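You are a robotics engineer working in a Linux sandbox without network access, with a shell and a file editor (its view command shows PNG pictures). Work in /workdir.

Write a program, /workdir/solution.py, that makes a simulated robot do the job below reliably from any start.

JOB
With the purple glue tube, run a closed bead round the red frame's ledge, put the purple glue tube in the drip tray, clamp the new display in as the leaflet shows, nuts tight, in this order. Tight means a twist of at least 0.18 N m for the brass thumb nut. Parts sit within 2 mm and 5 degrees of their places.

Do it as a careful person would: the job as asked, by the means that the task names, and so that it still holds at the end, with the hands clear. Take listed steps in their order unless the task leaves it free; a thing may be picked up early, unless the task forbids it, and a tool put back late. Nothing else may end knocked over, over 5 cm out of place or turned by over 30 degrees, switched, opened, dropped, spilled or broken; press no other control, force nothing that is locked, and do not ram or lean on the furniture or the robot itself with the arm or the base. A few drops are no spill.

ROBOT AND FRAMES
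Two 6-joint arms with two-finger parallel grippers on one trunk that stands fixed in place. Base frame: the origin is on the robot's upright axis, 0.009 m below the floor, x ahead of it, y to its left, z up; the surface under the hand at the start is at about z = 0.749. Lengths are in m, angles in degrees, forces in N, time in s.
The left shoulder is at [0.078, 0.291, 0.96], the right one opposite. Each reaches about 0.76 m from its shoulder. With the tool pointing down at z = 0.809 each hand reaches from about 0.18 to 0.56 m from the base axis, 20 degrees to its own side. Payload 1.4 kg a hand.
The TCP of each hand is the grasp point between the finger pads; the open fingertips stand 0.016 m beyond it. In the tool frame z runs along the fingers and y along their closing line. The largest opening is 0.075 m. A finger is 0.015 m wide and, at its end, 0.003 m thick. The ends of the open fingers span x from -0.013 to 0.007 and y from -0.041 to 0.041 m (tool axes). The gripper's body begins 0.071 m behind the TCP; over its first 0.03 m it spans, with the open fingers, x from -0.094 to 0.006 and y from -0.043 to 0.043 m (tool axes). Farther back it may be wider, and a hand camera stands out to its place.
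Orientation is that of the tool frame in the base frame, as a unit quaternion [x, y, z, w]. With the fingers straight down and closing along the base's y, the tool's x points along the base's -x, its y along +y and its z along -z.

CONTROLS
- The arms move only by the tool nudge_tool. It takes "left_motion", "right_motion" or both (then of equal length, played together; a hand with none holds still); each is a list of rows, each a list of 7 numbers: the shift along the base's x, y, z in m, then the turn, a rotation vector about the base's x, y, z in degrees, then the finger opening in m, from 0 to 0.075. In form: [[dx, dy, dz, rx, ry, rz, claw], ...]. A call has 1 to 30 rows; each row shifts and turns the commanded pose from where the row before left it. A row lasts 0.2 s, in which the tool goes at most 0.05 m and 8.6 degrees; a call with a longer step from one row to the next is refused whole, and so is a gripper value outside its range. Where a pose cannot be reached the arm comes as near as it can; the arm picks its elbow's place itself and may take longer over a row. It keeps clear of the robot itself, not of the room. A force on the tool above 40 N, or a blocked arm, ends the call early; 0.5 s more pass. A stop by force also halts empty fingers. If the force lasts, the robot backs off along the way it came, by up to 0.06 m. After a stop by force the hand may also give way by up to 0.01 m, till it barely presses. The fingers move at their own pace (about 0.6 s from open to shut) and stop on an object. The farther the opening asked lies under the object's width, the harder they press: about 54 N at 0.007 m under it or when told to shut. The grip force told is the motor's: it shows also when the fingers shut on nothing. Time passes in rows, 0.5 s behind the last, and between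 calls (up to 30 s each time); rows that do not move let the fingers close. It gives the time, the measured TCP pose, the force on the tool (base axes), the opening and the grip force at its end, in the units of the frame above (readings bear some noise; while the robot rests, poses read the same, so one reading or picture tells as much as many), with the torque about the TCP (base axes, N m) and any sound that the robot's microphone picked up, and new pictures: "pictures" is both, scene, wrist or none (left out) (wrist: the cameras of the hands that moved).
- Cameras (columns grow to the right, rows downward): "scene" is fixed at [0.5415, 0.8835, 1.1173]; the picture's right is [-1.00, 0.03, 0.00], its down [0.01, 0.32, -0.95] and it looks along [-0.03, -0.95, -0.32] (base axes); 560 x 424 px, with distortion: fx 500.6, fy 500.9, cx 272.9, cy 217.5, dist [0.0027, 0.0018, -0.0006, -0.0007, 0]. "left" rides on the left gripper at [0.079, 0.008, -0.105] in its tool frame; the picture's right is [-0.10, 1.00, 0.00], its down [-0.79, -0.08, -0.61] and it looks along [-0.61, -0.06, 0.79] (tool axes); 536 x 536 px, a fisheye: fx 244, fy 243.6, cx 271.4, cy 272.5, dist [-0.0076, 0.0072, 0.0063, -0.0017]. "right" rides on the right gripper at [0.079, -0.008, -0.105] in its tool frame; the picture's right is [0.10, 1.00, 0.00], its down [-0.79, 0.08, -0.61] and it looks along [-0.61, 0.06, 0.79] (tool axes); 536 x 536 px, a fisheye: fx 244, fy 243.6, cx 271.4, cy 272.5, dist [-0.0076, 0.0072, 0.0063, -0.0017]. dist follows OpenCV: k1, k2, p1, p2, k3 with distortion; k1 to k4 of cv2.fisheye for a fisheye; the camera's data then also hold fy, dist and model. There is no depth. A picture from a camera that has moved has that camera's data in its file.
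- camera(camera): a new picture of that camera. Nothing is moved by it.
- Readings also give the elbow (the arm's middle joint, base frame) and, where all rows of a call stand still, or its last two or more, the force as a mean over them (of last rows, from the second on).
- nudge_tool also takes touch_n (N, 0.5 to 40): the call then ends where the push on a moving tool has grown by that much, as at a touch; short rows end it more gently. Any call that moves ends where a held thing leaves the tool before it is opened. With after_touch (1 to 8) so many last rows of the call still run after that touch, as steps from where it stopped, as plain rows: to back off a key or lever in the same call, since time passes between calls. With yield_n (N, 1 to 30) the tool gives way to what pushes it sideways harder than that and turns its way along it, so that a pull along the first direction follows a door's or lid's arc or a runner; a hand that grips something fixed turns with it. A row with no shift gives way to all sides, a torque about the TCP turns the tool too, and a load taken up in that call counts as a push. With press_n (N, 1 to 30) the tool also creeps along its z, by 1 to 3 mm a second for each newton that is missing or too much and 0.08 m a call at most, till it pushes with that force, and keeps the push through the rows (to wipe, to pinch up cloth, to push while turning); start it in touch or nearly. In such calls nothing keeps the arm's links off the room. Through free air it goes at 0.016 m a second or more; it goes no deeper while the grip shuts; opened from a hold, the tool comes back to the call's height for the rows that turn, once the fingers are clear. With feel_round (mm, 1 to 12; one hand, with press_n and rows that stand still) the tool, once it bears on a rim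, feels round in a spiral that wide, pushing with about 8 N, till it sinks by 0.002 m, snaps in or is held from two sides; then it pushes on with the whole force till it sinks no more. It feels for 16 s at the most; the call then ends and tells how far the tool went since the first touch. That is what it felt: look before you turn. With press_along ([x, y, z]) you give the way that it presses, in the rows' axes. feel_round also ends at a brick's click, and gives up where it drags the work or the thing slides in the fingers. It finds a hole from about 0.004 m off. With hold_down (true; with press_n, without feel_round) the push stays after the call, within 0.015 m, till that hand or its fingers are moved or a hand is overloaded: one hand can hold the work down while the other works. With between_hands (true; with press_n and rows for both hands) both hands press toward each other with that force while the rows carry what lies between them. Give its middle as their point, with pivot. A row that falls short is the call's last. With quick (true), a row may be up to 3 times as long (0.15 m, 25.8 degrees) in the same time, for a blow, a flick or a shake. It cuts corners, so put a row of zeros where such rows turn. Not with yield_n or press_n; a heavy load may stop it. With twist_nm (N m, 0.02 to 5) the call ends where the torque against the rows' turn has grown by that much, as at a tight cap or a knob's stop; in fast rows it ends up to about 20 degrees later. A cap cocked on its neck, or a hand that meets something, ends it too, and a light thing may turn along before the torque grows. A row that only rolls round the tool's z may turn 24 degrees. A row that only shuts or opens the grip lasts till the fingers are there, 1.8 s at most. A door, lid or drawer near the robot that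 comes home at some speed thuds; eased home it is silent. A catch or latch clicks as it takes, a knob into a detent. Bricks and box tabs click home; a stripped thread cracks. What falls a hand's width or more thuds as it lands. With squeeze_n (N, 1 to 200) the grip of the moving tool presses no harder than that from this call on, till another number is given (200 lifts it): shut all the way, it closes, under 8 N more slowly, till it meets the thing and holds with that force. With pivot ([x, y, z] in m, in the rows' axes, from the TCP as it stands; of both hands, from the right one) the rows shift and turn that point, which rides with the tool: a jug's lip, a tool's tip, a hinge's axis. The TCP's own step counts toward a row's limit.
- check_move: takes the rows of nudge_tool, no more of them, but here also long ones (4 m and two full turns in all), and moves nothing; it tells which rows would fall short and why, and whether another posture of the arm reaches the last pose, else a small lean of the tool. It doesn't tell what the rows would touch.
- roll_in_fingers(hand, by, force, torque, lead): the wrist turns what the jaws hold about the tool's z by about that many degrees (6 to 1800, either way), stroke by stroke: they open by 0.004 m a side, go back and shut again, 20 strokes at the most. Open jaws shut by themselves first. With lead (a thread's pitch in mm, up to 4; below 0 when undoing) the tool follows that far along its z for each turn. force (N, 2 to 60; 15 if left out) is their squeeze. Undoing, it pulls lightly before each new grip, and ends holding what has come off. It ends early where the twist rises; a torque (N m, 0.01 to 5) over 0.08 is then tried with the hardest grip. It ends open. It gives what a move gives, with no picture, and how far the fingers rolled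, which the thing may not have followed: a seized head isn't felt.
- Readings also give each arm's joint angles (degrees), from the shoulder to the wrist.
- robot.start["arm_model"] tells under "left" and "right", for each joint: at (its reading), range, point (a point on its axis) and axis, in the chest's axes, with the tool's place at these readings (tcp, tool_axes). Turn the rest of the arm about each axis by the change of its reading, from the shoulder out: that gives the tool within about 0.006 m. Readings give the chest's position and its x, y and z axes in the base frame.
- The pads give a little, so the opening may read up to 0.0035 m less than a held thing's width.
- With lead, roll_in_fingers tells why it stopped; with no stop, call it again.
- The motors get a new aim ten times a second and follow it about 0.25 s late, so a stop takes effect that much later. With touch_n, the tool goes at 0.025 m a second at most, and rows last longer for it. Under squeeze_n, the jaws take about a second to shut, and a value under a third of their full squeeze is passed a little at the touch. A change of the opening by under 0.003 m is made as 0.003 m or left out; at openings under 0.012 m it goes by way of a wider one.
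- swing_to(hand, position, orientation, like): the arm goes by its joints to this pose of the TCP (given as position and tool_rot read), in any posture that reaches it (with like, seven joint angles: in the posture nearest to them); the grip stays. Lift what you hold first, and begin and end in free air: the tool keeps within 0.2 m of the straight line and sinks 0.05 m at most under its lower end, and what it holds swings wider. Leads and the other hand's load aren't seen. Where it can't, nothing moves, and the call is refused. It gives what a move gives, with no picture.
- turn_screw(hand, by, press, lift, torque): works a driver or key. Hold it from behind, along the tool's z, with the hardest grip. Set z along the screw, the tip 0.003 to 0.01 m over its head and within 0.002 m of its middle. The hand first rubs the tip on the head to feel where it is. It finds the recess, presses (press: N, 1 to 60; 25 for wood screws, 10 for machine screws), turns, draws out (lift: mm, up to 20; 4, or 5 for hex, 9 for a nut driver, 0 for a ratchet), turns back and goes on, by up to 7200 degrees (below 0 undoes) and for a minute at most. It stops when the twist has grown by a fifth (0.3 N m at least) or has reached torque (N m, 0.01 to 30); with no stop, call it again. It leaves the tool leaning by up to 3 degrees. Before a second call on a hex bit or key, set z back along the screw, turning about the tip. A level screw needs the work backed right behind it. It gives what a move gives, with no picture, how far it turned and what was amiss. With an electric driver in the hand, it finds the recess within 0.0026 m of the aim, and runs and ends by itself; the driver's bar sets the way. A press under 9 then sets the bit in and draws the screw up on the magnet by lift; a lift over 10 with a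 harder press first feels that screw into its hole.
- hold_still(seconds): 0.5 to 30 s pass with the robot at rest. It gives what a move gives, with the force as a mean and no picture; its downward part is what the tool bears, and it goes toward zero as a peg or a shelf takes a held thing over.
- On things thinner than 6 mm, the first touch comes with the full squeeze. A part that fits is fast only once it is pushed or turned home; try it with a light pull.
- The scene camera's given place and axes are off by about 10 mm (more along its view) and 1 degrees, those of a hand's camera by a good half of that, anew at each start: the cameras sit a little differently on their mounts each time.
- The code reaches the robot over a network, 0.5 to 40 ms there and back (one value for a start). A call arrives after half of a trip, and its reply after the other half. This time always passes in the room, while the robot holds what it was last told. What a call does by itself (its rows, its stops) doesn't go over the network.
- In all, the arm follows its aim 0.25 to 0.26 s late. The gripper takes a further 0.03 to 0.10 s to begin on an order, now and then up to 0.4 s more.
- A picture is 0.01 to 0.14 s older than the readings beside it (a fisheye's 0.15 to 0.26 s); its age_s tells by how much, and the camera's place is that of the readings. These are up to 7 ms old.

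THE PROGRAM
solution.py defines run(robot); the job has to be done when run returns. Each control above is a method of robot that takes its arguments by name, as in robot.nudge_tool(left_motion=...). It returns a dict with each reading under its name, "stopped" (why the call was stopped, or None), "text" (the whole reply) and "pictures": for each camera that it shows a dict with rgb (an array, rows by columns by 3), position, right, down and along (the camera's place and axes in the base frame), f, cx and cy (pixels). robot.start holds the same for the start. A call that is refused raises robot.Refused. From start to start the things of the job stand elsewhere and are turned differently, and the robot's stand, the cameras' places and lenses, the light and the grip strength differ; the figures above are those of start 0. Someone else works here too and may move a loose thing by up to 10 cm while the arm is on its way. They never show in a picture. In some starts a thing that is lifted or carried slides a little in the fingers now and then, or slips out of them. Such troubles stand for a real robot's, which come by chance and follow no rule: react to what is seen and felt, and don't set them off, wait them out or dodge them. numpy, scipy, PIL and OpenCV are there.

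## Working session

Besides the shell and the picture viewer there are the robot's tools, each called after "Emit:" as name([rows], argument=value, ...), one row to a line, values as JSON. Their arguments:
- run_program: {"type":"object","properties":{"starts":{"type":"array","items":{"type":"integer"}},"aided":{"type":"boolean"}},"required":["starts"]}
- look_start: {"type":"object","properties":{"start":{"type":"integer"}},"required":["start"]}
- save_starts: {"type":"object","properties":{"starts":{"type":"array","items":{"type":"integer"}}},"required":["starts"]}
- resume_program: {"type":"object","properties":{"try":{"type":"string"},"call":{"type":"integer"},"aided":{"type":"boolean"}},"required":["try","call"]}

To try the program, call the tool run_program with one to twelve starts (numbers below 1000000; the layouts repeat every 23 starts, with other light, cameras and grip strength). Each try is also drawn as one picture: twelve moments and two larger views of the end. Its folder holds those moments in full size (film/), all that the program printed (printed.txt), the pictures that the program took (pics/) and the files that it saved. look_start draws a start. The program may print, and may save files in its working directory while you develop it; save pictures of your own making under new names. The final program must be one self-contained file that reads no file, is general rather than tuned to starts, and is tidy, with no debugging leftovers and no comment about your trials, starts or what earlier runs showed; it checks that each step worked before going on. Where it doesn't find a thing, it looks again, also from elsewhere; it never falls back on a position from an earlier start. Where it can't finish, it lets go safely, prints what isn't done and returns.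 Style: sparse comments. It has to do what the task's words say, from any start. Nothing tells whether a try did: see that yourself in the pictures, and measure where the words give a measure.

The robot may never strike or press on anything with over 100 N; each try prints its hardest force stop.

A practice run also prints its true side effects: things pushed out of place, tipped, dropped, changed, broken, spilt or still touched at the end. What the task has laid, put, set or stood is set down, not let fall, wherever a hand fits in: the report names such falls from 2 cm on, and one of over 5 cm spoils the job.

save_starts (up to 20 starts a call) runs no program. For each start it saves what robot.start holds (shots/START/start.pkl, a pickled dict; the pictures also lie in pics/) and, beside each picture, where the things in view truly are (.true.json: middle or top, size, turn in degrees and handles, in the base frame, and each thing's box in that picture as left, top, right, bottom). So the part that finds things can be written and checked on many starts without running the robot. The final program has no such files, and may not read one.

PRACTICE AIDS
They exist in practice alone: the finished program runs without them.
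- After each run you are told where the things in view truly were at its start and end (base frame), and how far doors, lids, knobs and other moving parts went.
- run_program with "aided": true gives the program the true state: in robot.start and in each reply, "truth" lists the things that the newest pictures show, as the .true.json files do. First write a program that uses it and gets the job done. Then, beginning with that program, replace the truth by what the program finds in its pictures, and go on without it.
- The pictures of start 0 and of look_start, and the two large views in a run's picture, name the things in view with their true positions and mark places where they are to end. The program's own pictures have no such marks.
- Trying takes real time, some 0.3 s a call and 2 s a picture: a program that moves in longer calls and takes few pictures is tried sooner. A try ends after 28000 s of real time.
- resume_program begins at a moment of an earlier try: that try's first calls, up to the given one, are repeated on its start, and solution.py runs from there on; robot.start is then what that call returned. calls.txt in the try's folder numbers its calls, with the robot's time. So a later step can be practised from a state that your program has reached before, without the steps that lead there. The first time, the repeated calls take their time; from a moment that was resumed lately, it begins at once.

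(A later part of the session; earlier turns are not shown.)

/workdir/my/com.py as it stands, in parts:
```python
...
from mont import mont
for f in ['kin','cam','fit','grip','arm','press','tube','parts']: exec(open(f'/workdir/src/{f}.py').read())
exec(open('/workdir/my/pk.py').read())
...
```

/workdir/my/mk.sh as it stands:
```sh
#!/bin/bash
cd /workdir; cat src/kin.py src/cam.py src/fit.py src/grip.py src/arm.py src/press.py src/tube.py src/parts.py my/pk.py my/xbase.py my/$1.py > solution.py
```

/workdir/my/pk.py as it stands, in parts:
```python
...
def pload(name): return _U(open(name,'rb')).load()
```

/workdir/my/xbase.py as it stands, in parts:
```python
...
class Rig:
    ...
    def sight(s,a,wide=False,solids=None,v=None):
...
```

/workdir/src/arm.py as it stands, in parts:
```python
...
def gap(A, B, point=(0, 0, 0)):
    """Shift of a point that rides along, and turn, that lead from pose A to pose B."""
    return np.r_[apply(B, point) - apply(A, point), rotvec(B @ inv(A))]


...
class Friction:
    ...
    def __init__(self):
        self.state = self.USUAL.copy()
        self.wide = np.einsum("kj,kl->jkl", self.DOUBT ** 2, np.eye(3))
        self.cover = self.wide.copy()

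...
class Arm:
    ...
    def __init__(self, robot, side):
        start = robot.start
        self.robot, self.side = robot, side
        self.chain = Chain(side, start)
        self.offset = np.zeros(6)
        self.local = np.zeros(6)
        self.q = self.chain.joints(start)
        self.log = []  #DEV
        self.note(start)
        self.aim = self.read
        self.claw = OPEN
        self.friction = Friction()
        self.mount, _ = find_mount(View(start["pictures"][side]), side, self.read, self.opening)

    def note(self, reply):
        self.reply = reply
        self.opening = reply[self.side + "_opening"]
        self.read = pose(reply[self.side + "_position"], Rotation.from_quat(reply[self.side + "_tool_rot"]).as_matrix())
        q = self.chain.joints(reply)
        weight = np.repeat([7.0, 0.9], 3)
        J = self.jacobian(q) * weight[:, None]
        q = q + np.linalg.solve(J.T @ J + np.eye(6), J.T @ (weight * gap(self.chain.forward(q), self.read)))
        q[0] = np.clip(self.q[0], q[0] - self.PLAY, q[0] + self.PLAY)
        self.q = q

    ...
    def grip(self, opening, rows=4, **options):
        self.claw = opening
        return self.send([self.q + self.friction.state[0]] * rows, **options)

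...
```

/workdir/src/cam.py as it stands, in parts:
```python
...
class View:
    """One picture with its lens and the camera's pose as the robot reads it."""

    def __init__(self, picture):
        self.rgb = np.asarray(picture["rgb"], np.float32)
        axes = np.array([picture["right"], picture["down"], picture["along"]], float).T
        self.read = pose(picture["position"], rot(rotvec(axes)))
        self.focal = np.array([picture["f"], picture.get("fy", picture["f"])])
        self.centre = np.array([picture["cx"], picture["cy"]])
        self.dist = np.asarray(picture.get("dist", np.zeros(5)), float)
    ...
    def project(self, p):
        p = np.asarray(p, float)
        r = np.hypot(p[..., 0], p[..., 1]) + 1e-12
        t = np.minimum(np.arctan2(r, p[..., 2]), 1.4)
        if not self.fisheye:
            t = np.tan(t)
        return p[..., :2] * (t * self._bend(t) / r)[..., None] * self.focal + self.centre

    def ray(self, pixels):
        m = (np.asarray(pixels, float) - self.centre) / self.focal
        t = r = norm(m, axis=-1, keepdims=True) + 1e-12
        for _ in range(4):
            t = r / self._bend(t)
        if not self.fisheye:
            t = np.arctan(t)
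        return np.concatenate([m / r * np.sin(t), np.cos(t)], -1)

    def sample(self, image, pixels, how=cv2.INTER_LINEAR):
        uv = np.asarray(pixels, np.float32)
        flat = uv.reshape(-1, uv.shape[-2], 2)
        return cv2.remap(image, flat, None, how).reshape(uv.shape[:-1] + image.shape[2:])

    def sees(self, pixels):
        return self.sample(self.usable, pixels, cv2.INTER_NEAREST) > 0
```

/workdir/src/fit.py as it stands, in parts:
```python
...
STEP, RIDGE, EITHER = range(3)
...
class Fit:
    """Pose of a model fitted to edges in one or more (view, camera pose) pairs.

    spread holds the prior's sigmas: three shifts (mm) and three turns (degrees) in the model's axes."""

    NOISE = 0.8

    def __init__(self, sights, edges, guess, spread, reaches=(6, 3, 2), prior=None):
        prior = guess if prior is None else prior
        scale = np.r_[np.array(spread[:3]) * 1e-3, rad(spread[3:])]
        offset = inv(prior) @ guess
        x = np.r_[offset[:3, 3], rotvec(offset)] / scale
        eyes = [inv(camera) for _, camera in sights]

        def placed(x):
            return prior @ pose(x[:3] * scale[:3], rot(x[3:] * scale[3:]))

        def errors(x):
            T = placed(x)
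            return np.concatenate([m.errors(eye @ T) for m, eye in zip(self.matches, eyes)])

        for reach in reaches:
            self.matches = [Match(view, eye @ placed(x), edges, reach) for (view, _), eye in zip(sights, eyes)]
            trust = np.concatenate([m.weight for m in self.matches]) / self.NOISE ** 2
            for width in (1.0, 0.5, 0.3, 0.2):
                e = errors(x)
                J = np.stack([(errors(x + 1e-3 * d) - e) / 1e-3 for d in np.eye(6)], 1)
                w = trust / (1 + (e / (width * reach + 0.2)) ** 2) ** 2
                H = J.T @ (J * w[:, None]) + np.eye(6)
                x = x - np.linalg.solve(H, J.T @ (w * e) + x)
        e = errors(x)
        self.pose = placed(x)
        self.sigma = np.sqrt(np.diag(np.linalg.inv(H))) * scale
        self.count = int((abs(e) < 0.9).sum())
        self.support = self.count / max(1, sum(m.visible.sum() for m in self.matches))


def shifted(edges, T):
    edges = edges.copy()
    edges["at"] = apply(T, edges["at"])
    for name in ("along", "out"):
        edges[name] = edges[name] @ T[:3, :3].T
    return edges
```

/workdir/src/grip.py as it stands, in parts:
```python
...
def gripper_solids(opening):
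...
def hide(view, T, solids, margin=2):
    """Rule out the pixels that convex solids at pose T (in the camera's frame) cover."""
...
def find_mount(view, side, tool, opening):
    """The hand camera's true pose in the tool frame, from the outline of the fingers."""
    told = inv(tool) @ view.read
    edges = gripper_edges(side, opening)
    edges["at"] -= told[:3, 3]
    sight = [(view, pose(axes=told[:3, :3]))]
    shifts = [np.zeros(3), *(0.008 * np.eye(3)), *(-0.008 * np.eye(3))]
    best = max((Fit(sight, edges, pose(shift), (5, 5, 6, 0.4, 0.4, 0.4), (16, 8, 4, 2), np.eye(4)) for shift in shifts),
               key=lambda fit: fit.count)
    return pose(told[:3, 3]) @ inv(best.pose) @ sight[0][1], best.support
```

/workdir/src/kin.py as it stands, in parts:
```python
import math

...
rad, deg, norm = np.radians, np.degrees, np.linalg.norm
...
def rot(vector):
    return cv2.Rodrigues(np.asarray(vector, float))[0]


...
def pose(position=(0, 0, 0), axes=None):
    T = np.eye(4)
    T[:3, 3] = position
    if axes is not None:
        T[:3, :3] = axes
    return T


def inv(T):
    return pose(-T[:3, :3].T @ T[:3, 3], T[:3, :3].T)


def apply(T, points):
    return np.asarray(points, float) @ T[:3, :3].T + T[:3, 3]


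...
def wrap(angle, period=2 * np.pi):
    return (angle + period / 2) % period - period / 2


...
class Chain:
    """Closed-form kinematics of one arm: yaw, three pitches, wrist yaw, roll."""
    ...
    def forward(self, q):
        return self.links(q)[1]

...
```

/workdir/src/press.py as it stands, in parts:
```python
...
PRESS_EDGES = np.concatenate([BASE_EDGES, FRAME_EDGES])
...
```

Emit:
run_program(starts=[0,1,2,3,4,5,6,7,8,9,10,11], aided=true)

```text
start 0: the program ran to its end; ended at 105 s after 76 calls; force stops 0; side effects: none; picture: runs/030_start0/film.png
truly, at the start (base frame, m): purple glue tube middle [0.619, 0.012, 0.838], turned 13.0 degrees; red frame middle [0.506, 0.077, 0.764], turned 174.0 degrees; drip top [0.692, 0.205, 0.753], turned -94.0 degrees; new display middle [0.476, 0.345, 0.762], turned 170.0 degrees; rubber press pad middle [0.58, 0.328, 0.766], turned -100.0 degrees; clear press plate middle [0.507, -0.112, 0.779], turned 179.0 degrees; brass thumb nut middle [0.481, 0.203, 0.759], turned -50.0 degrees; brass thumb nut middle [0.707, 0.045, 0.756], turned -76.0 degrees; brass thumb nut middle [0.333, -0.117, 0.756], turned 22.0 degrees; brass thumb nut middle [0.5, -0.32, 0.756], turned -46.0 degrees; clamp rest middle [0.497, -0.158, 0.755], turned -96.0 degrees; display rest middle [0.525, 0.337, 0.755], turned -100.0 degrees; glue stand middle [0.619, 0.012, 0.78], turned -77.0 degrees; teal mister middle [0.489, -0.388, 0.803], turned -96.0 degrees
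truly, at the end (base frame, m): purple glue tube middle [0.619, 0.012, 0.838], turned 13.0 degrees; red frame middle [0.506, 0.077, 0.764], turned 174.0 degrees; drip top [0.692, 0.205, 0.753], turned -94.0 degrees; new display middle [0.476, 0.345, 0.762], turned 170.0 degrees; rubber press pad middle [0.58, 0.328, 0.766], turned -100.0 degrees; clear press plate middle [0.507, -0.112, 0.779], turned 179.0 degrees; brass thumb nut middle [0.481, 0.203, 0.759], turned -50.0 degrees; brass thumb nut middle [0.707, 0.045, 0.756], turned -76.0 degrees; brass thumb nut middle [0.333, -0.117, 0.756], turned 22.0 degrees; brass thumb nut middle [0.5, -0.32, 0.756], turned -46.0 degrees; cleaning caddy middle [0.361, -0.456, 0.766], turned -96.0 degrees; yellow lens brush middle [0.471, -0.467, 0.801], turned -96.0 degrees; teal mister middle [0.489, -0.388, 0.803], turned -96.0 degrees; orange squeegee middle [0.473, -0.543, 0.78], turned -76.0 degrees; display rest middle [0.525, 0.337, 0.755], turned -100.0 degrees; red dust blower middle [0.581, -0.468, 0.808], turned -96.0 degrees

start 1: the program ran to its end; ended at 106 s after 77 calls; force stops 0; side effects: none; picture: runs/030_start1/film.png
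truly, at the start (base frame, m): purple glue tube middle [0.59, -0.012, 0.828], turned 0.0 degrees; red frame middle [0.446, -0.007, 0.755], turned 175.0 degrees; drip top [0.631, 0.168, 0.743], turned -95.0 degrees; new display middle [0.383, 0.225, 0.752], turned -172.0 degrees; rubber press pad middle [0.487, 0.24, 0.756], turned -82.0 degrees; clear press plate middle [0.521, -0.238, 0.769], turned -47.0 degrees; brass thumb nut middle [0.304, -0.279, 0.752], turned -144.0 degrees; brass thumb nut middle [0.334, -0.046, 0.746], turned 102.0 degrees; brass thumb nut middle [0.486, -0.397, 0.746], turned 94.0 degrees; brass thumb nut middle [0.265, -0.22, 0.746], turned -9.0 degrees; display rest middle [0.432, 0.232, 0.745], turned -82.0 degrees; clamp rest middle [0.441, -0.243, 0.745], turned -95.0 degrees; glue stand middle [0.59, -0.012, 0.77], turned -90.0 degrees; drip tray middle [0.631, 0.168, 0.748], turned -95.0 degrees; teal mister middle [0.437, -0.473, 0.793], turned -95.0 degrees; blue swab tube middle [0.538, -0.466, 0.78], turned -95.0 degrees
truly, at the end (base frame, m): purple glue tube middle [0.59, -0.012, 0.828], turned 0.0 degrees; red frame middle [0.446, -0.007, 0.755], turned 175.0 degrees; drip top [0.631, 0.168, 0.743], turned -95.0 degrees; new display middle [0.383, 0.225, 0.752], turned -172.0 degrees; rubber press pad middle [0.487, 0.24, 0.756], turned -82.0 degrees; clear press plate middle [0.521, -0.238, 0.769], turned -47.0 degrees; brass thumb nut middle [0.304, -0.279, 0.752], turned -144.0 degrees; brass thumb nut middle [0.334, -0.046, 0.746], turned 102.0 degrees; brass thumb nut middle [0.486, -0.397, 0.746], turned 94.0 degrees; brass thumb nut middle [0.265, -0.22, 0.746], turned -9.0 degrees; cleaning caddy middle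 [0.311, -0.543, 0.756], turned -95.0 degrees; teal mister middle [0.437, -0.473, 0.793], turned -95.0 degrees; yellow lens brush middle [0.421, -0.552, 0.791], turned -95.0 degrees; orange squeegee middle [0.425, -0.628, 0.77], turned -75.0 degrees; blue swab tube middle [0.538, -0.466, 0.78], turned -95.0 degrees; display rest middle [0.432, 0.232, 0.745], turned -82.0 degrees

start 2: the program ran to its end; ended at 104 s after 76 calls; force stops 0; side effects: none; picture: runs/030_start2/film.png
truly, at the start (base frame, m): purple glue tube middle [0.613, -0.109, 0.82], turned -17.0 degrees; red frame middle [0.431, -0.045, 0.746], turned 179.0 degrees; drip top [0.584, 0.172, 0.735], turned -80.0 degrees; new display middle [0.331, 0.164, 0.744], turned 179.0 degrees; rubber press pad middle [0.436, 0.163, 0.748], turned -91.0 degrees; clear press plate middle [0.597, -0.296, 0.756], turned 112.0 degrees; brass thumb nut middle [0.286, -0.341, 0.738], turned 10.0 degrees; brass thumb nut middle [0.35, -0.168, 0.738], turned 157.0 degrees; brass thumb nut middle [0.388, -0.292, 0.744], turned 66.0 degrees; brass thumb nut middle [0.524, -0.076, 0.738], turned 3.0 degrees; display rest middle [0.381, 0.164, 0.737], turned -91.0 degrees; clamp rest middle [0.457, -0.331, 0.737], turned -81.0 degrees; glue stand middle [0.613, -0.109, 0.762], turned -107.0 degrees; teal mister middle [0.454, -0.51, 0.785], turned -91.0 degrees; drip tray middle [0.584, 0.172, 0.74], turned -80.0 degrees; blue swab tube middle [0.554, -0.497, 0.772], turned -91.0 degrees
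truly, at the end (base frame, m): purple glue tube middle [0.613, -0.109, 0.82], turned -17.0 degrees; red frame middle [0.431, -0.045, 0.746], turned 179.0 degrees; drip top [0.584, 0.172, 0.735], turned -80.0 degrees; new display middle [0.331, 0.164, 0.744], turned 179.0 degrees; rubber press pad middle [0.436, 0.163, 0.748], turned -91.0 degrees; clear press plate middle [0.597, -0.296, 0.756], turned 112.0 degrees; brass thumb nut middle [0.286, -0.341, 0.738], turned 10.0 degrees; brass thumb nut middle [0.35, -0.168, 0.738], turned 157.0 degrees; brass thumb nut middle [0.388, -0.292, 0.744], turned 66.0 degrees; brass thumb nut middle [0.524, -0.076, 0.738], turned 3.0 degrees; cleaning caddy middle [0.333, -0.589, 0.748], turned -91.0 degrees; teal mister middle [0.454, -0.51, 0.785], turned -91.0 degrees; yellow lens brush middle [0.443, -0.59, 0.783], turned -91.0 degrees; blue port board middle [0.495, 0.483, 0.746], turned -91.0 degrees; clamp rest middle [0.457, -0.331, 0.737], turned -81.0 degrees; spares rest middle [0.495, 0.528, 0.737], turned -91.0 degrees

start 3: the program ran to its end; ended at 103 s after 76 calls; force stops 0; side effects: none; picture: runs/030_start3/film.png
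truly, at the start (base frame, m): purple glue tube middle [0.665, 0.082, 0.837], turned -24.0 degrees; red frame middle [0.531, 0.088, 0.763], turned -177.0 degrees; drip top [0.713, 0.29, 0.752], turned -96.0 degrees; new display middle [0.428, 0.31, 0.761], turned -168.0 degrees; rubber press pad middle [0.531, 0.332, 0.765], turned -78.0 degrees; clear press plate middle [0.692, -0.13, 0.774], turned -16.0 degrees; brass thumb nut middle [0.407, 0.129, 0.755], turned -9.0 degrees; brass thumb nut middle [0.407, -0.213, 0.755], turned -142.0 degrees; brass thumb nut middle [0.426, -0.004, 0.755], turned 71.0 degrees; brass thumb nut middle [0.418, -0.307, 0.755], turned -141.0 degrees; cleaning caddy middle [0.465, -0.46, 0.765], turned -87.0 degrees; display rest middle [0.477, 0.321, 0.754], turned -78.0 degrees; yellow lens brush middle [0.575, -0.456, 0.8], turned -87.0 degrees; teal mister middle [0.582, -0.375, 0.802], turned -87.0 degrees; orange squeegee middle [0.588, -0.53, 0.779], turned -67.0 degrees; glue stand middle [0.665, 0.082, 0.779], turned -114.0 degrees
truly, at the end (base frame, m): purple glue tube middle [0.665, 0.082, 0.837], turned -24.0 degrees; red frame middle [0.531, 0.088, 0.763], turned -177.0 degrees; drip top [0.713, 0.29, 0.752], turned -96.0 degrees; new display middle [0.428, 0.31, 0.761], turned -168.0 degrees; rubber press pad middle [0.531, 0.332, 0.765], turned -78.0 degrees; clear press plate middle [0.692, -0.13, 0.774], turned -16.0 degrees; brass thumb nut middle [0.407, -0.213, 0.755], turned -142.0 degrees; brass thumb nut middle [0.426, -0.004, 0.755], turned 71.0 degrees; brass thumb nut middle [0.418, -0.307, 0.755], turned -141.0 degrees; cleaning caddy middle [0.465, -0.46, 0.765], turned -87.0 degrees; display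 rest middle [0.477, 0.321, 0.754], turned -78.0 degrees; yellow lens brush middle [0.575, -0.456, 0.8], turned -87.0 degrees; teal mister middle [0.582, -0.375, 0.802], turned -87.0 degrees; orange squeegee middle [0.588, -0.53, 0.779], turned -67.0 degrees; blue port board middle [0.565, 0.619, 0.763], turned -87.0 degrees

start 4: the program ran to its end; ended at 102 s after 76 calls; force stops 0; side effects: none; picture: runs/030_start4/film.png
truly, at the start (base frame, m): purple glue tube middle [0.542, 0.017, 0.824], turned -1.0 degrees; red frame middle [0.394, 0.083, 0.75], turned 176.0 degrees; drip top [0.555, 0.297, 0.738], turned -101.0 degrees; new display middle [0.314, 0.338, 0.748], turned 163.0 degrees; rubber press pad middle [0.414, 0.308, 0.751], turned -107.0 degrees; clear press plate middle [0.535, -0.144, 0.761], turned -100.0 degrees; brass thumb nut middle [0.3, 0.103, 0.741], turned 19.0 degrees; brass thumb nut middle [0.25, 0.117, 0.741], turned -174.0 degrees; brass thumb nut middle [0.293, -0.069, 0.747], turned 95.0 degrees; brass thumb nut middle [0.461, -0.297, 0.741], turned 115.0 degrees; yellow lens brush middle [0.379, -0.462, 0.787], turned -94.0 degrees; teal mister middle [0.394, -0.383, 0.789], turned -94.0 degrees; cleaning caddy middle [0.269, -0.455, 0.751], turned -94.0 degrees; orange squeegee middle [0.384, -0.538, 0.765], turned -74.0 degrees; red dust blower middle [0.489, -0.459, 0.793], turned -94.0 degrees; blue swab tube middle [0.495, -0.374, 0.775], turned -94.0 degrees
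truly, at the end (base frame, m): purple glue tube middle [0.542, 0.017, 0.824], turned -1.0 degrees; red frame middle [0.394, 0.083, 0.75], turned 176.0 degrees; drip top [0.555, 0.297, 0.738], turned -101.0 degrees; new display middle [0.314, 0.338, 0.748], turned 163.0 degrees; rubber press pad middle [0.414, 0.308, 0.751], turned -107.0 degrees; clear press plate middle [0.535, -0.144, 0.761], turned -100.0 degrees; brass thumb nut middle [0.3, 0.103, 0.741], turned 19.0 degrees; brass thumb nut middle [0.25, 0.117, 0.741], turned -174.0 degrees; brass thumb nut middle [0.293, -0.069, 0.747], turned 95.0 degrees; brass thumb nut middle [0.461, -0.297, 0.741], turned 115.0 degrees; yellow lens brush middle [0.379, -0.462, 0.787], turned -94.0 degrees; cleaning caddy middle [0.269, -0.455, 0.751], turned -94.0 degrees; teal mister middle [0.394, -0.383, 0.789], turned -94.0 degrees; orange squeegee middle [0.384, -0.538, 0.765], turned -74.0 degrees; display rest middle [0.361, 0.324, 0.741], turned -107.0 degrees; red dust blower middle [0.489, -0.459, 0.793], turned -94.0 degrees

start 5: the program ran to its end; ended at 104 s after 76 calls; force stops 0; side effects: none; picture: runs/030_start5/film.png
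truly, at the start (base frame, m): purple glue tube middle [0.708, 0.135, 0.828], turned -2.0 degrees; red frame middle [0.524, 0.125, 0.754], turned -178.0 degrees; drip top [0.682, 0.348, 0.743], turned -82.0 degrees; new display middle [0.414, 0.364, 0.752], turned -177.0 degrees; rubber press pad middle [0.519, 0.369, 0.756], turned -87.0 degrees; clear press plate middle [0.661, -0.105, 0.767], turned -121.0 degrees; brass thumb nut middle [0.43, 0.107, 0.746], turned 158.0 degrees; brass thumb nut middle [0.439, 0.043, 0.746], turned 52.0 degrees; brass thumb nut middle [0.365, -0.161, 0.746], turned 171.0 degrees; brass thumb nut middle [0.46, -0.269, 0.746], turned 162.0 degrees; cleaning caddy middle [0.453, -0.422, 0.756], turned -88.0 degrees; yellow lens brush middle [0.563, -0.419, 0.791], turned -88.0 degrees; teal mister middle [0.57, -0.338, 0.793], turned -88.0 degrees; display rest middle [0.464, 0.367, 0.745], turned -87.0 degrees; orange squeegee middle [0.575, -0.493, 0.77], turned -68.0 degrees; red dust blower middle [0.672, -0.405, 0.798], turned -88.0 degrees
truly, at the end (base frame, m): purple glue tube middle [0.708, 0.135, 0.828], turned -2.0 degrees; red frame middle [0.524, 0.125, 0.754], turned -178.0 degrees; drip top [0.682, 0.348, 0.743], turned -82.0 degrees; new display middle [0.414, 0.364, 0.752], turned -177.0 degrees; rubber press pad middle [0.519, 0.369, 0.756], turned -87.0 degrees; clear press plate middle [0.661, -0.105, 0.767], turned -121.0 degrees; brass thumb nut middle [0.43, 0.107, 0.746], turned 158.0 degrees; brass thumb nut middle [0.439, 0.043, 0.746], turned 52.0 degrees; brass thumb nut middle [0.365, -0.161, 0.746], turned 171.0 degrees; brass thumb nut middle [0.46, -0.269, 0.746], turned 162.0 degrees; cleaning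 caddy middle [0.453, -0.422, 0.756], turned -88.0 degrees; display rest middle [0.464, 0.367, 0.745], turned -87.0 degrees; yellow lens brush middle [0.563, -0.419, 0.791], turned -88.0 degrees; teal mister middle [0.57, -0.338, 0.793], turned -88.0 degrees; orange squeegee middle [0.575, -0.493, 0.77], turned -68.0 degrees

start 6: the program ran to its end; ended at 105 s after 77 calls; force stops 0; side effects: none; picture: runs/030_start6/film.png
truly, at the start (base frame, m): purple glue tube middle [0.545, 0.046, 0.827], turned 1.0 degrees; red frame middle [0.386, 0.044, 0.754], turned -179.0 degrees; drip top [0.548, 0.248, 0.742], turned -88.0 degrees; new display middle [0.305, 0.302, 0.751], turned -176.0 degrees; rubber press pad middle [0.41, 0.309, 0.755], turned -86.0 degrees; clear press plate middle [0.455, -0.274, 0.763], turned -3.0 degrees; brass thumb nut middle [0.555, -0.069, 0.745], turned -13.0 degrees; brass thumb nut middle [0.294, -0.002, 0.745], turned 131.0 degrees; brass thumb nut middle [0.437, -0.092, 0.751], turned 39.0 degrees; brass thumb nut middle [0.337, -0.341, 0.745], turned 2.0 degrees; teal mister middle [0.428, -0.42, 0.792], turned -89.0 degrees; yellow lens brush middle [0.42, -0.501, 0.79], turned -89.0 degrees; cleaning caddy middle [0.31, -0.503, 0.755], turned -89.0 degrees; orange squeegee middle [0.432, -0.575, 0.769], turned -69.0 degrees; blue swab tube middle [0.528, -0.403, 0.779], turned -89.0 degrees; red dust blower middle [0.53, -0.488, 0.797], turned -89.0 degrees
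truly, at the end (base frame, m): purple glue tube middle [0.545, 0.046, 0.827], turned 1.0 degrees; red frame middle [0.386, 0.044, 0.754], turned -179.0 degrees; drip top [0.548, 0.248, 0.742], turned -88.0 degrees; new display middle [0.305, 0.302, 0.751], turned -176.0 degrees; rubber press pad middle [0.41, 0.309, 0.755], turned -86.0 degrees; clear press plate middle [0.455, -0.274, 0.763], turned -3.0 degrees; brass thumb nut middle [0.555, -0.069, 0.745], turned -13.0 degrees; brass thumb nut middle [0.294, -0.002, 0.745], turned 131.0 degrees; brass thumb nut middle [0.437, -0.092, 0.751], turned 39.0 degrees; brass thumb nut middle [0.337, -0.341, 0.745], turned 2.0 degrees; cleaning caddy middle [0.31, -0.503, 0.755], turned -89.0 degrees; yellow lens brush middle [0.42, -0.501, 0.79], turned -89.0 degrees; teal mister middle [0.428, -0.42, 0.792], turned -89.0 degrees; display rest middle [0.355, 0.305, 0.744], turned -86.0 degrees; orange squeegee middle [0.432, -0.575, 0.769], turned -69.0 degrees; blue swab tube middle [0.528, -0.403, 0.779], turned -89.0 degrees

start 7: the program ran to its end; ended at 105 s after 76 calls; force stops 0; side effects: none; picture: runs/030_start7/film.png
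truly, at the start (base frame, m): purple glue tube middle [0.639, -0.089, 0.838], turned -32.0 degrees; red frame middle [0.492, -0.054, 0.765], turned 174.0 degrees; drip top [0.688, 0.172, 0.753], turned -93.0 degrees; new display middle [0.447, 0.209, 0.762], turned 168.0 degrees; rubber press pad middle [0.55, 0.188, 0.766], turned -102.0 degrees; clear press plate middle [0.579, -0.314, 0.779], turned -23.0 degrees; brass thumb nut middle [0.378, -0.002, 0.756], turned -128.0 degrees; brass thumb nut middle [0.371, -0.095, 0.756], turned 12.0 degrees; brass thumb nut middle [0.37, -0.381, 0.762], turned 73.0 degrees; brass thumb nut middle [0.41, -0.413, 0.757], turned -161.0 degrees; display rest middle [0.496, 0.199, 0.755], turned -102.0 degrees; clamp rest middle [0.497, -0.325, 0.755], turned -99.0 degrees; teal mister middle [0.477, -0.519, 0.803], turned -96.0 degrees; glue stand middle [0.639, -0.089, 0.78], turned -122.0 degrees; blue swab tube middle [0.578, -0.514, 0.79], turned -96.0 degrees; cleaning caddy middle [0.35, -0.588, 0.766], turned -96.0 degrees
truly, at the end (base frame, m): purple glue tube middle [0.639, -0.089, 0.838], turned -32.0 degrees; red frame middle [0.492, -0.054, 0.765], turned 174.0 degrees; drip top [0.688, 0.172, 0.753], turned -93.0 degrees; new display middle [0.447, 0.209, 0.762], turned 168.0 degrees; rubber press pad middle [0.55, 0.188, 0.766], turned -102.0 degrees; clear press plate middle [0.579, -0.314, 0.779], turned -23.0 degrees; brass thumb nut middle [0.378, -0.002, 0.756], turned -128.0 degrees; brass thumb nut middle [0.371, -0.095, 0.756], turned 12.0 degrees; brass thumb nut middle [0.37, -0.381, 0.762], turned 73.0 degrees; brass thumb nut middle [0.41, -0.413, 0.757], turned -161.0 degrees; cleaning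 caddy middle [0.35, -0.588, 0.766], turned -96.0 degrees; teal mister middle [0.477, -0.519, 0.803], turned -96.0 degrees; yellow lens brush middle [0.459, -0.598, 0.801], turned -96.0 degrees; clamp rest middle [0.497, -0.325, 0.755], turned -99.0 degrees; orange squeegee middle [0.462, -0.674, 0.78], turned -76.0 degrees; blue swab tube middle [0.578, -0.514, 0.79], turned -96.0 degrees

start 8: the program ran to its end; ended at 103 s after 76 calls; force stops 0; side effects: none; picture: runs/030_start8/film.png
truly, at the start (base frame, m): purple glue tube middle [0.709, 0.163, 0.825], turned -28.0 degrees; red frame middle [0.528, 0.149, 0.751], turned -177.0 degrees; drip top [0.698, 0.374, 0.739], turned -83.0 degrees; new display middle [0.449, 0.401, 0.749], turned 175.0 degrees; rubber press pad middle [0.553, 0.391, 0.752], turned -95.0 degrees; clear press plate middle [0.685, -0.05, 0.761], turned -176.0 degrees; brass thumb nut middle [0.384, 0.22, 0.742], turned -153.0 degrees; brass thumb nut middle [0.54, -0.134, 0.748], turned -44.0 degrees; brass thumb nut middle [0.453, 0.055, 0.742], turned -116.0 degrees; brass thumb nut middle [0.524, -0.243, 0.742], turned 36.0 degrees; cleaning caddy middle [0.466, -0.4, 0.752], turned -87.0 degrees; display rest middle [0.499, 0.396, 0.742], turned -95.0 degrees; yellow lens brush middle [0.576, -0.394, 0.788], turned -87.0 degrees; teal mister middle [0.582, -0.313, 0.79], turned -87.0 degrees; orange squeegee middle [0.59, -0.468, 0.766], turned -67.0 degrees; red dust blower middle [0.685, -0.378, 0.794], turned -87.0 degrees
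truly, at the end (base frame, m): purple glue tube middle [0.709, 0.163, 0.825], turned -28.0 degrees; red frame middle [0.528, 0.149, 0.751], turned -177.0 degrees; drip top [0.698, 0.374, 0.739], turned -83.0 degrees; new display middle [0.449, 0.401, 0.749], turned 175.0 degrees; rubber press pad middle [0.553, 0.391, 0.752], turned -95.0 degrees; clear press plate middle [0.685, -0.05, 0.761], turned -176.0 degrees; brass thumb nut middle [0.384, 0.22, 0.742], turned -153.0 degrees; brass thumb nut middle [0.54, -0.134, 0.748], turned -44.0 degrees; brass thumb nut middle [0.453, 0.055, 0.742], turned -116.0 degrees; brass thumb nut middle [0.524, -0.243, 0.742], turned 36.0 degrees; cleaning caddy middle [0.466, -0.4, 0.752], turned -87.0 degrees; display rest middle [0.499, 0.396, 0.742], turned -95.0 degrees; yellow lens brush middle [0.576, -0.394, 0.788], turned -87.0 degrees; orange squeegee middle [0.59, -0.468, 0.766], turned -67.0 degrees; teal mister middle [0.582, -0.313, 0.79], turned -87.0 degrees

start 9: the program ran to its end; ended at 106 s after 76 calls; force stops 0; side effects: none; picture: runs/030_start9/film.png
truly, at the start (base frame, m): purple glue tube middle [0.552, -0.051, 0.822], turned -33.0 degrees; red frame middle [0.432, -0.032, 0.749], turned 180.0 degrees; drip top [0.603, 0.196, 0.737], turned -96.0 degrees; new display middle [0.364, 0.206, 0.746], turned -178.0 degrees; rubber press pad middle [0.469, 0.209, 0.75], turned -88.0 degrees; clear press plate middle [0.519, -0.345, 0.76], turned -122.0 degrees; brass thumb nut middle [0.282, -0.022, 0.74], turned 50.0 degrees; brass thumb nut middle [0.288, -0.157, 0.74], turned 56.0 degrees; brass thumb nut middle [0.343, -0.096, 0.74], turned -27.0 degrees; brass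 thumb nut middle [0.544, -0.138, 0.74], turned 45.0 degrees; clamp rest middle [0.447, -0.267, 0.74], turned -90.0 degrees; display rest middle [0.414, 0.207, 0.74], turned -88.0 degrees; glue stand middle [0.552, -0.051, 0.764], turned -123.0 degrees; teal mister middle [0.461, -0.497, 0.788], turned -90.0 degrees
truly, at the end (base frame, m): purple glue tube middle [0.552, -0.051, 0.822], turned -33.0 degrees; red frame middle [0.432, -0.032, 0.749], turned 180.0 degrees; drip top [0.603, 0.196, 0.737], turned -96.0 degrees; new display middle [0.364, 0.206, 0.746], turned -178.0 degrees; rubber press pad middle [0.469, 0.209, 0.75], turned -88.0 degrees; clear press plate middle [0.519, -0.345, 0.76], turned -122.0 degrees; brass thumb nut middle [0.282, -0.022, 0.74], turned 50.0 degrees; brass thumb nut middle [0.288, -0.157, 0.74], turned 56.0 degrees; brass thumb nut middle [0.343, -0.096, 0.74], turned -27.0 degrees; brass thumb nut middle [0.544, -0.138, 0.74], turned 45.0 degrees; cleaning caddy middle [0.341, -0.576, 0.75], turned -90.0 degrees; teal mister middle [0.461, -0.497, 0.788], turned -90.0 degrees; yellow lens brush middle [0.451, -0.577, 0.786], turned -90.0 degrees; clamp rest middle [0.447, -0.267, 0.74], turned -90.0 degrees; spares rest middle [0.491, 0.542, 0.74], turned -90.0 degrees; orange squeegee middle [0.461, -0.652, 0.764], turned -70.0 degrees

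start 10: the program ran to its end; ended at 104 s after 76 calls; force stops 0; side effects: none; picture: runs/030_start10/film.png
truly, at the start (base frame, m): purple glue tube middle [0.628, 0.057, 0.832], turned -14.0 degrees; red frame middle [0.473, 0.112, 0.758], turned -176.0 degrees; drip top [0.63, 0.31, 0.746], turned -88.0 degrees; new display middle [0.392, 0.338, 0.756], turned -165.0 degrees; rubber press pad middle [0.493, 0.365, 0.759], turned -75.0 degrees; clear press plate middle [0.611, -0.19, 0.768], turned -84.0 degrees; brass thumb nut middle [0.486, -0.027, 0.755], turned -135.0 degrees; brass thumb nut middle [0.477, -0.134, 0.755], turned -28.0 degrees; brass thumb nut middle [0.391, -0.067, 0.755], turned 97.0 degrees; brass thumb nut middle [0.386, 0.02, 0.749], turned 166.0 degrees; cleaning caddy middle [0.425, -0.438, 0.759], turned -86.0 degrees; display rest middle [0.44, 0.351, 0.749], turned -75.0 degrees; yellow lens brush middle [0.535, -0.429, 0.795], turned -86.0 degrees; teal mister middle [0.539, -0.349, 0.797], turned -86.0 degrees; orange squeegee middle [0.551, -0.503, 0.773], turned -66.0 degrees; drip tray middle [0.63, 0.31, 0.751], turned -88.0 degrees
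truly, at the end (base frame, m): purple glue tube middle [0.628, 0.057, 0.832], turned -14.0 degrees; red frame middle [0.473, 0.112, 0.758], turned -176.0 degrees; drip top [0.63, 0.31, 0.746], turned -88.0 degrees; new display middle [0.392, 0.338, 0.756], turned -165.0 degrees; rubber press pad middle [0.493, 0.365, 0.759], turned -75.0 degrees; clear press plate middle [0.611, -0.19, 0.768], turned -84.0 degrees; brass thumb nut middle [0.486, -0.027, 0.755], turned -135.0 degrees; brass thumb nut middle [0.477, -0.134, 0.755], turned -28.0 degrees; brass thumb nut middle [0.391, -0.067, 0.755], turned 97.0 degrees; brass thumb nut middle [0.386, 0.02, 0.749], turned 166.0 degrees; cleaning caddy middle [0.425, -0.438, 0.759], turned -86.0 degrees; display rest middle [0.44, 0.351, 0.749], turned -75.0 degrees; yellow lens brush middle [0.535, -0.429, 0.795], turned -86.0 degrees; teal mister middle [0.539, -0.349, 0.797], turned -86.0 degrees; orange squeegee middle [0.551, -0.503, 0.773], turned -66.0 degrees; blue port board middle [0.49, 0.644, 0.758], turned -86.0 degrees

start 11: the program ran to its end; ended at 105 s after 76 calls; force stops 0; side effects: none; picture: runs/030_start11/film.png
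truly, at the start (base frame, m): purple glue tube middle [0.564, 0.116, 0.836], turned 2.0 degrees; red frame middle [0.435, 0.145, 0.762], turned -177.0 degrees; drip top [0.638, 0.289, 0.75], turned -87.0 degrees; new display middle [0.374, 0.383, 0.76], turned -173.0 degrees; rubber press pad middle [0.478, 0.396, 0.763], turned -83.0 degrees; clear press plate middle [0.53, -0.164, 0.774], turned 103.0 degrees; brass thumb nut middle [0.277, -0.043, 0.753], turned 131.0 degrees; brass thumb nut middle [0.521, 0.005, 0.754], turned -101.0 degrees; brass thumb nut middle [0.646, -0.029, 0.753], turned -66.0 degrees; brass thumb nut middle [0.312, 0.075, 0.753], turned 142.0 degrees; cleaning caddy middle [0.37, -0.404, 0.763], turned -87.0 degrees; yellow lens brush middle [0.48, -0.399, 0.799], turned -87.0 degrees; teal mister middle [0.486, -0.318, 0.801], turned -87.0 degrees; orange squeegee middle [0.493, -0.473, 0.777], turned -67.0 degrees; display rest middle [0.424, 0.389, 0.753], turned -83.0 degrees; glue stand middle [0.564, 0.116, 0.777], turned -88.0 degrees
truly, at the end (base frame, m): purple glue tube middle [0.564, 0.116, 0.836], turned 2.0 degrees; red frame middle [0.435, 0.145, 0.762], turned -177.0 degrees; drip top [0.638, 0.289, 0.75], turned -87.0 degrees; new display middle [0.374, 0.383, 0.76], turned -173.0 degrees; rubber press pad middle [0.478, 0.396, 0.763], turned -83.0 degrees; clear press plate middle [0.53, -0.164, 0.774], turned 103.0 degrees; brass thumb nut middle [0.277, -0.043, 0.753], turned 131.0 degrees; brass thumb nut middle [0.521, 0.005, 0.754], turned -101.0 degrees; brass thumb nut middle [0.646, -0.029, 0.753], turned -66.0 degrees; brass thumb nut middle [0.312, 0.075, 0.753], turned 142.0 degrees; cleaning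 caddy middle [0.37, -0.404, 0.763], turned -87.0 degrees; yellow lens brush middle [0.48, -0.399, 0.799], turned -87.0 degrees; display rest middle [0.424, 0.389, 0.753], turned -83.0 degrees; teal mister middle [0.486, -0.318, 0.801], turned -87.0 degrees; orange squeegee middle [0.493, -0.473, 0.777], turned -67.0 degrees; red dust blower middle [0.589, -0.384, 0.805], turned -87.0 degrees
```

```bash
cd /workdir; mkdir -p old; cp -r src old/src_ctx3; cp my/com.py old/; python3 - <<'E'
import re
s=open('src/fit.py').read()
s=s.replace('''    """Pose of a model fitted to edges in one or more (view, camera pose) pairs.
''','''    """Pose of a model fitted to edges in one or more views.
''').replace("def __init__(self, sights, edges,","def __init__(self, views, edges,").replace("[inv(camera) for _, camera in sights]","[inv(view.pose) for view in views]").replace("for (view, _), eye in zip(sights, eyes)","for view, eye in zip(views, eyes)")
s=s.replace("        self.sigma = np.sqrt(np.diag(np.linalg.inv(H))) * scale\n","        self.cover = np.linalg.inv(H) * np.outer(scale, scale)\n")
open('src/fit.py','w').write(s)
s=open('src/cam.py').read()
s=s.replace("and the camera's pose as the robot reads it","and the camera's pose").replace("self.read = pose","self.pose = pose")
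s=s.replace('''    def ray(self''','''    def pixel(self, points):
        return self.project(apply(inv(self.pose), points))

    def ray(self''')
open('src/cam.py','w').write(s)
s=open('src/grip.py').read()
s=s.replace("told = inv(tool) @ view.read","told = inv(tool) @ view.pose").replace("    sight = [(view, pose(axes=told[:3, :3]))]\n","    view.pose = pose(axes=told[:3, :3])\n").replace("Fit(sight,","Fit([view],").replace("@ sight[0][1], best.support","@ view.pose")
open('src/grip.py','w').write(s)
s=open('src/arm.py').read().replace("self.mount, _ = find","self.mount = find");open('src/arm.py','w').write(s)
E
cat > src/scan.py <<'E'


# ----------------------------------------------------- searching the bench

CELL = 0.003
BENCH = np.stack(np.meshgrid(np.arange(0.14, 0.86, CELL), np.arange(-0.7, 0.64, CELL), [0.0], indexing="ij"), -1)[:, :, 0]


def sharpness(view, points):
    rays = view.pose[:3, 3] - points
    return np.maximum(rays[..., 2], 0.02) / norm(rays, axis=-1) ** 3


def slopes(views, height):
    """Colour gradient over the bench at one height, blended from all views."""
    total, weights = 0, 1e-3
    points = BENCH + Z * height
    for view in views:
        uv = view.pixel(points)
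        colour = view.sample(view.rgb, uv)
        weight = (cv2.erode(view.sees(uv).astype(np.uint8), None) * sharpness(view, points) ** 2).astype(np.float32)
        total += np.stack([cv2.Sobel(colour, -1, 0, 1), cv2.Sobel(colour, -1, 1, 0)]) * weight[..., None]
        weights += weight[..., None]
    return total / weights / 8


def scan(views, edges, height, yaws, count):
    """The level poses at that height where a model's edges show best."""
    edges = edges(Z) if callable(edges) else edges
    edges = edges[edges["kind"] != RIDGE]
    edges = edges[::max(1, len(edges) // 70)]
    rows, cols, rim = *BENCH.shape[:2], 60

    @functools.cache
    def field(level):
        return slopes(views, height + level * 0.008)

    @functools.cache
    def response(level, tint, either, sector):
        down, right = field(level) if either else field(level) @ np.float32(tint)[:, None]
        c, s = math.cos(sector * np.pi / 12), math.sin(sector * np.pi / 12)
        across, along = down * c + right * s, norm(right * c - down * s, axis=2)
        across = norm(across, axis=2) if either else across[..., 0]
        return np.pad(cv2.dilate(np.maximum(across - along, 0) / (abs(across) + 1.5), None), rim)

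    scores = np.zeros((len(yaws), rows, cols), np.float32)
    for score, yaw in zip(scores, yaws):
        for edge in shifted(edges, pose(axes=rot(Z * yaw))):
            i, j = np.round(edge["at"][:2] / CELL).astype(int) + rim
            sector = round(math.atan2(edge["out"][1], edge["out"][0]) * 12 / np.pi) % 24
            score += response(round(edge["at"][2] / 0.008), tuple(edge["tint"]), edge["kind"] == EITHER, sector)[i:i + rows, j:j + cols]
        score[:] = cv2.blur(score, (3, 3))
    seeds = []
    for _ in range(count):
        k, i, j = np.unravel_index(scores.argmax(), scores.shape)
        seeds.append(pose(BENCH[i, j] + Z * height, rot(Z * yaws[k])))
        scan.last.append(scores[k, i, j] / len(edges))  #DEV
        scores[abs(wrap(yaws - yaws[k])) < rad(25), max(i - 5, 0):i + 6, max(j - 5, 0):j + 6] = 0
    return seeds
scan.last = []  #DEV
E
sed -i 's/^import math/import functools\nimport math/' src/kin.py
python3 - <<'E'
s=open('/workdir/my/com.py').read()
s=s.replace("'parts']","'parts','scan']")
s+='''
def load30(s):
    st,d,r=pload(f'/workdir/runs/030_start{s}/log.pkl');V=[];tr={}
    ch={k:Chain(k,st) for k in d}
    for side,tag,q,op,p,t in r['data']:
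        v=View(p);v.side,v.tag,v.q,v.H,v.chain=side,tag,q,d[side]['mount'],ch[side];hide(v,inv(v.H),gripper_solids(op));v.pose=v.chain.forward(q)@v.H;V.append(v)
        for x in t: tr[x['name']]=x
    nuts=[t for t in st['truth'] if 'nut' in t['name']]
    return V,tr,nuts,r['press']
'''
open('/workdir/my/com.py','w').write(s)
E
cat > my/t40.py <<'E'
from com import *
import time
for s in range(12):
    V,tr,nuts,press=load30(s);out=[];t0=time.time()
    for v in V:
        if v.tag!='survey': continue
        scan.last.clear()
        S=scan([v],PRESS_EDGES,.752,rad(np.arange(0,360,5)),2)
        F=[Fit([v],PRESS_EDGES,T,(20,20,30,6,6,5),(10,6,3,2)) for T in S];f=max(F,key=lambda f:f.count)
        out.append(f'{scan.last[0]:.2f}/{f.count}/{f.support:.1f}/{norm(gap(f.pose,press)[:3])*1000:.0f}')
    print(s,' '.join(out),round(time.time()-t0))
E
cd my; python3 t40.py
```

```text
0 0.72/434/1.0/14 0.46/163/0.4/247 0.57/372/1.0/13 0.67/398/1.0/14 0.65/395/1.0/16 0.43/273/1.0/14 0.70/409/0.9/9 0.41/151/0.3/582 0.61/378/1.0/5 0.78/448/1.0/22 0.51/289/1.0/37 0.43/134/0.3/309 3
1 0.69/432/1.0/17 0.42/159/0.3/384 0.44/183/0.4/640 0.84/452/1.0/14 0.52/314/1.0/18 0.60/308/1.0/12 0.71/408/1.0/26 0.45/153/0.3/590 0.45/148/0.3/305 0.74/422/1.0/7 0.70/385/1.0/10 0.56/328/1.0/20 3
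2 0.65/370/1.0/9 0.42/120/0.3/602 0.43/161/0.4/363 0.85/453/1.0/6 0.65/360/0.9/7 0.62/331/0.9/7 0.66/394/0.9/31 0.49/146/0.3/572 0.50/156/0.3/299 0.50/151/0.3/133 0.63/415/1.0/24 0.54/358/0.9/26 3
3 0.62/443/1.0/26 0.53/172/0.4/221 0.65/422/1.0/19 0.77/426/1.0/18 0.76/417/1.0/19 0.54/340/1.0/20 0.73/405/1.0/7 0.42/152/0.3/263 0.79/430/1.0/8 0.71/444/1.0/16 0.44/220/0.5/275 0.46/167/0.4/260 3
4 0.70/448/1.0/27 0.45/144/0.3/386 0.46/139/0.3/389 0.57/294/1.0/24 0.73/411/1.0/26 0.60/348/1.0/21 0.44/189/0.4/322 0.46/155/0.3/648 0.45/176/0.4/257 0.73/421/1.0/32 0.56/419/1.0/45 0.59/435/1.0/29 3
5 0.76/441/1.0/9 0.41/161/0.4/235 0.75/417/1.0/10 0.67/355/1.0/16 0.83/444/1.0/21 0.69/395/1.0/8 0.60/404/1.0/24 0.38/155/0.3/289 0.71/401/1.0/18 0.79/449/1.0/18 0.45/135/0.3/319 0.43/154/0.3/239 3
6 0.73/403/1.0/6 0.43/144/0.3/350 0.47/150/0.3/317 0.68/346/1.0/20 0.75/409/1.0/32 0.74/404/1.0/17 0.66/368/1.0/46 0.42/152/0.3/627 0.49/163/0.4/368 0.78/446/1.0/39 0.59/209/0.5/366 0.57/351/1.0/36 3
7 0.54/370/1.0/22 0.43/151/0.3/293 0.43/262/1.0/14 0.82/452/1.0/11 0.48/298/1.0/21 0.47/177/0.4/236 0.78/415/0.9/24 0.48/156/0.3/259 0.59/328/1.0/10 0.73/418/1.0/6 0.67/357/0.9/18 0.54/277/1.0/20 3
8 0.61/443/1.0/66 0.45/167/0.4/308 0.55/318/1.0/35 0.50/270/1.0/27 0.66/450/1.0/14 0.50/398/1.0/43 0.50/298/1.0/21 0.37/91/0.2/487 0.58/349/1.0/15 0.68/447/1.0/22 0.42/154/0.3/304 0.45/145/0.3/440 3
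9 0.66/380/1.0/9 0.43/178/0.4/385 0.47/144/0.3/353 0.74/433/1.0/12 0.57/386/1.0/22 0.61/384/1.0/8 0.72/420/1.0/27 0.43/155/0.3/575 0.47/155/0.3/348 0.72/397/1.0/11 0.73/405/1.0/11 0.60/361/1.0/17 3
10 0.74/447/1.0/11 0.54/183/0.4/306 0.65/374/1.0/39 0.61/358/1.0/44 0.56/379/1.0/61 0.50/162/0.4/255 0.46/308/1.0/40 0.44/174/0.4/368 0.49/269/1.0/27 0.75/450/1.0/20 0.53/305/1.0/12 0.52/228/0.5/364 3
11 0.81/445/1.0/4 0.41/167/0.4/388 0.42/145/0.3/346 0.46/166/0.4/314 0.82/447/1.0/10 0.77/410/1.0/6 0.49/246/1.0/18 0.38/126/0.4/301 0.49/168/0.4/295 0.81/445/1.0/12 0.52/290/0.9/13 0.61/321/0.9/13 3
```

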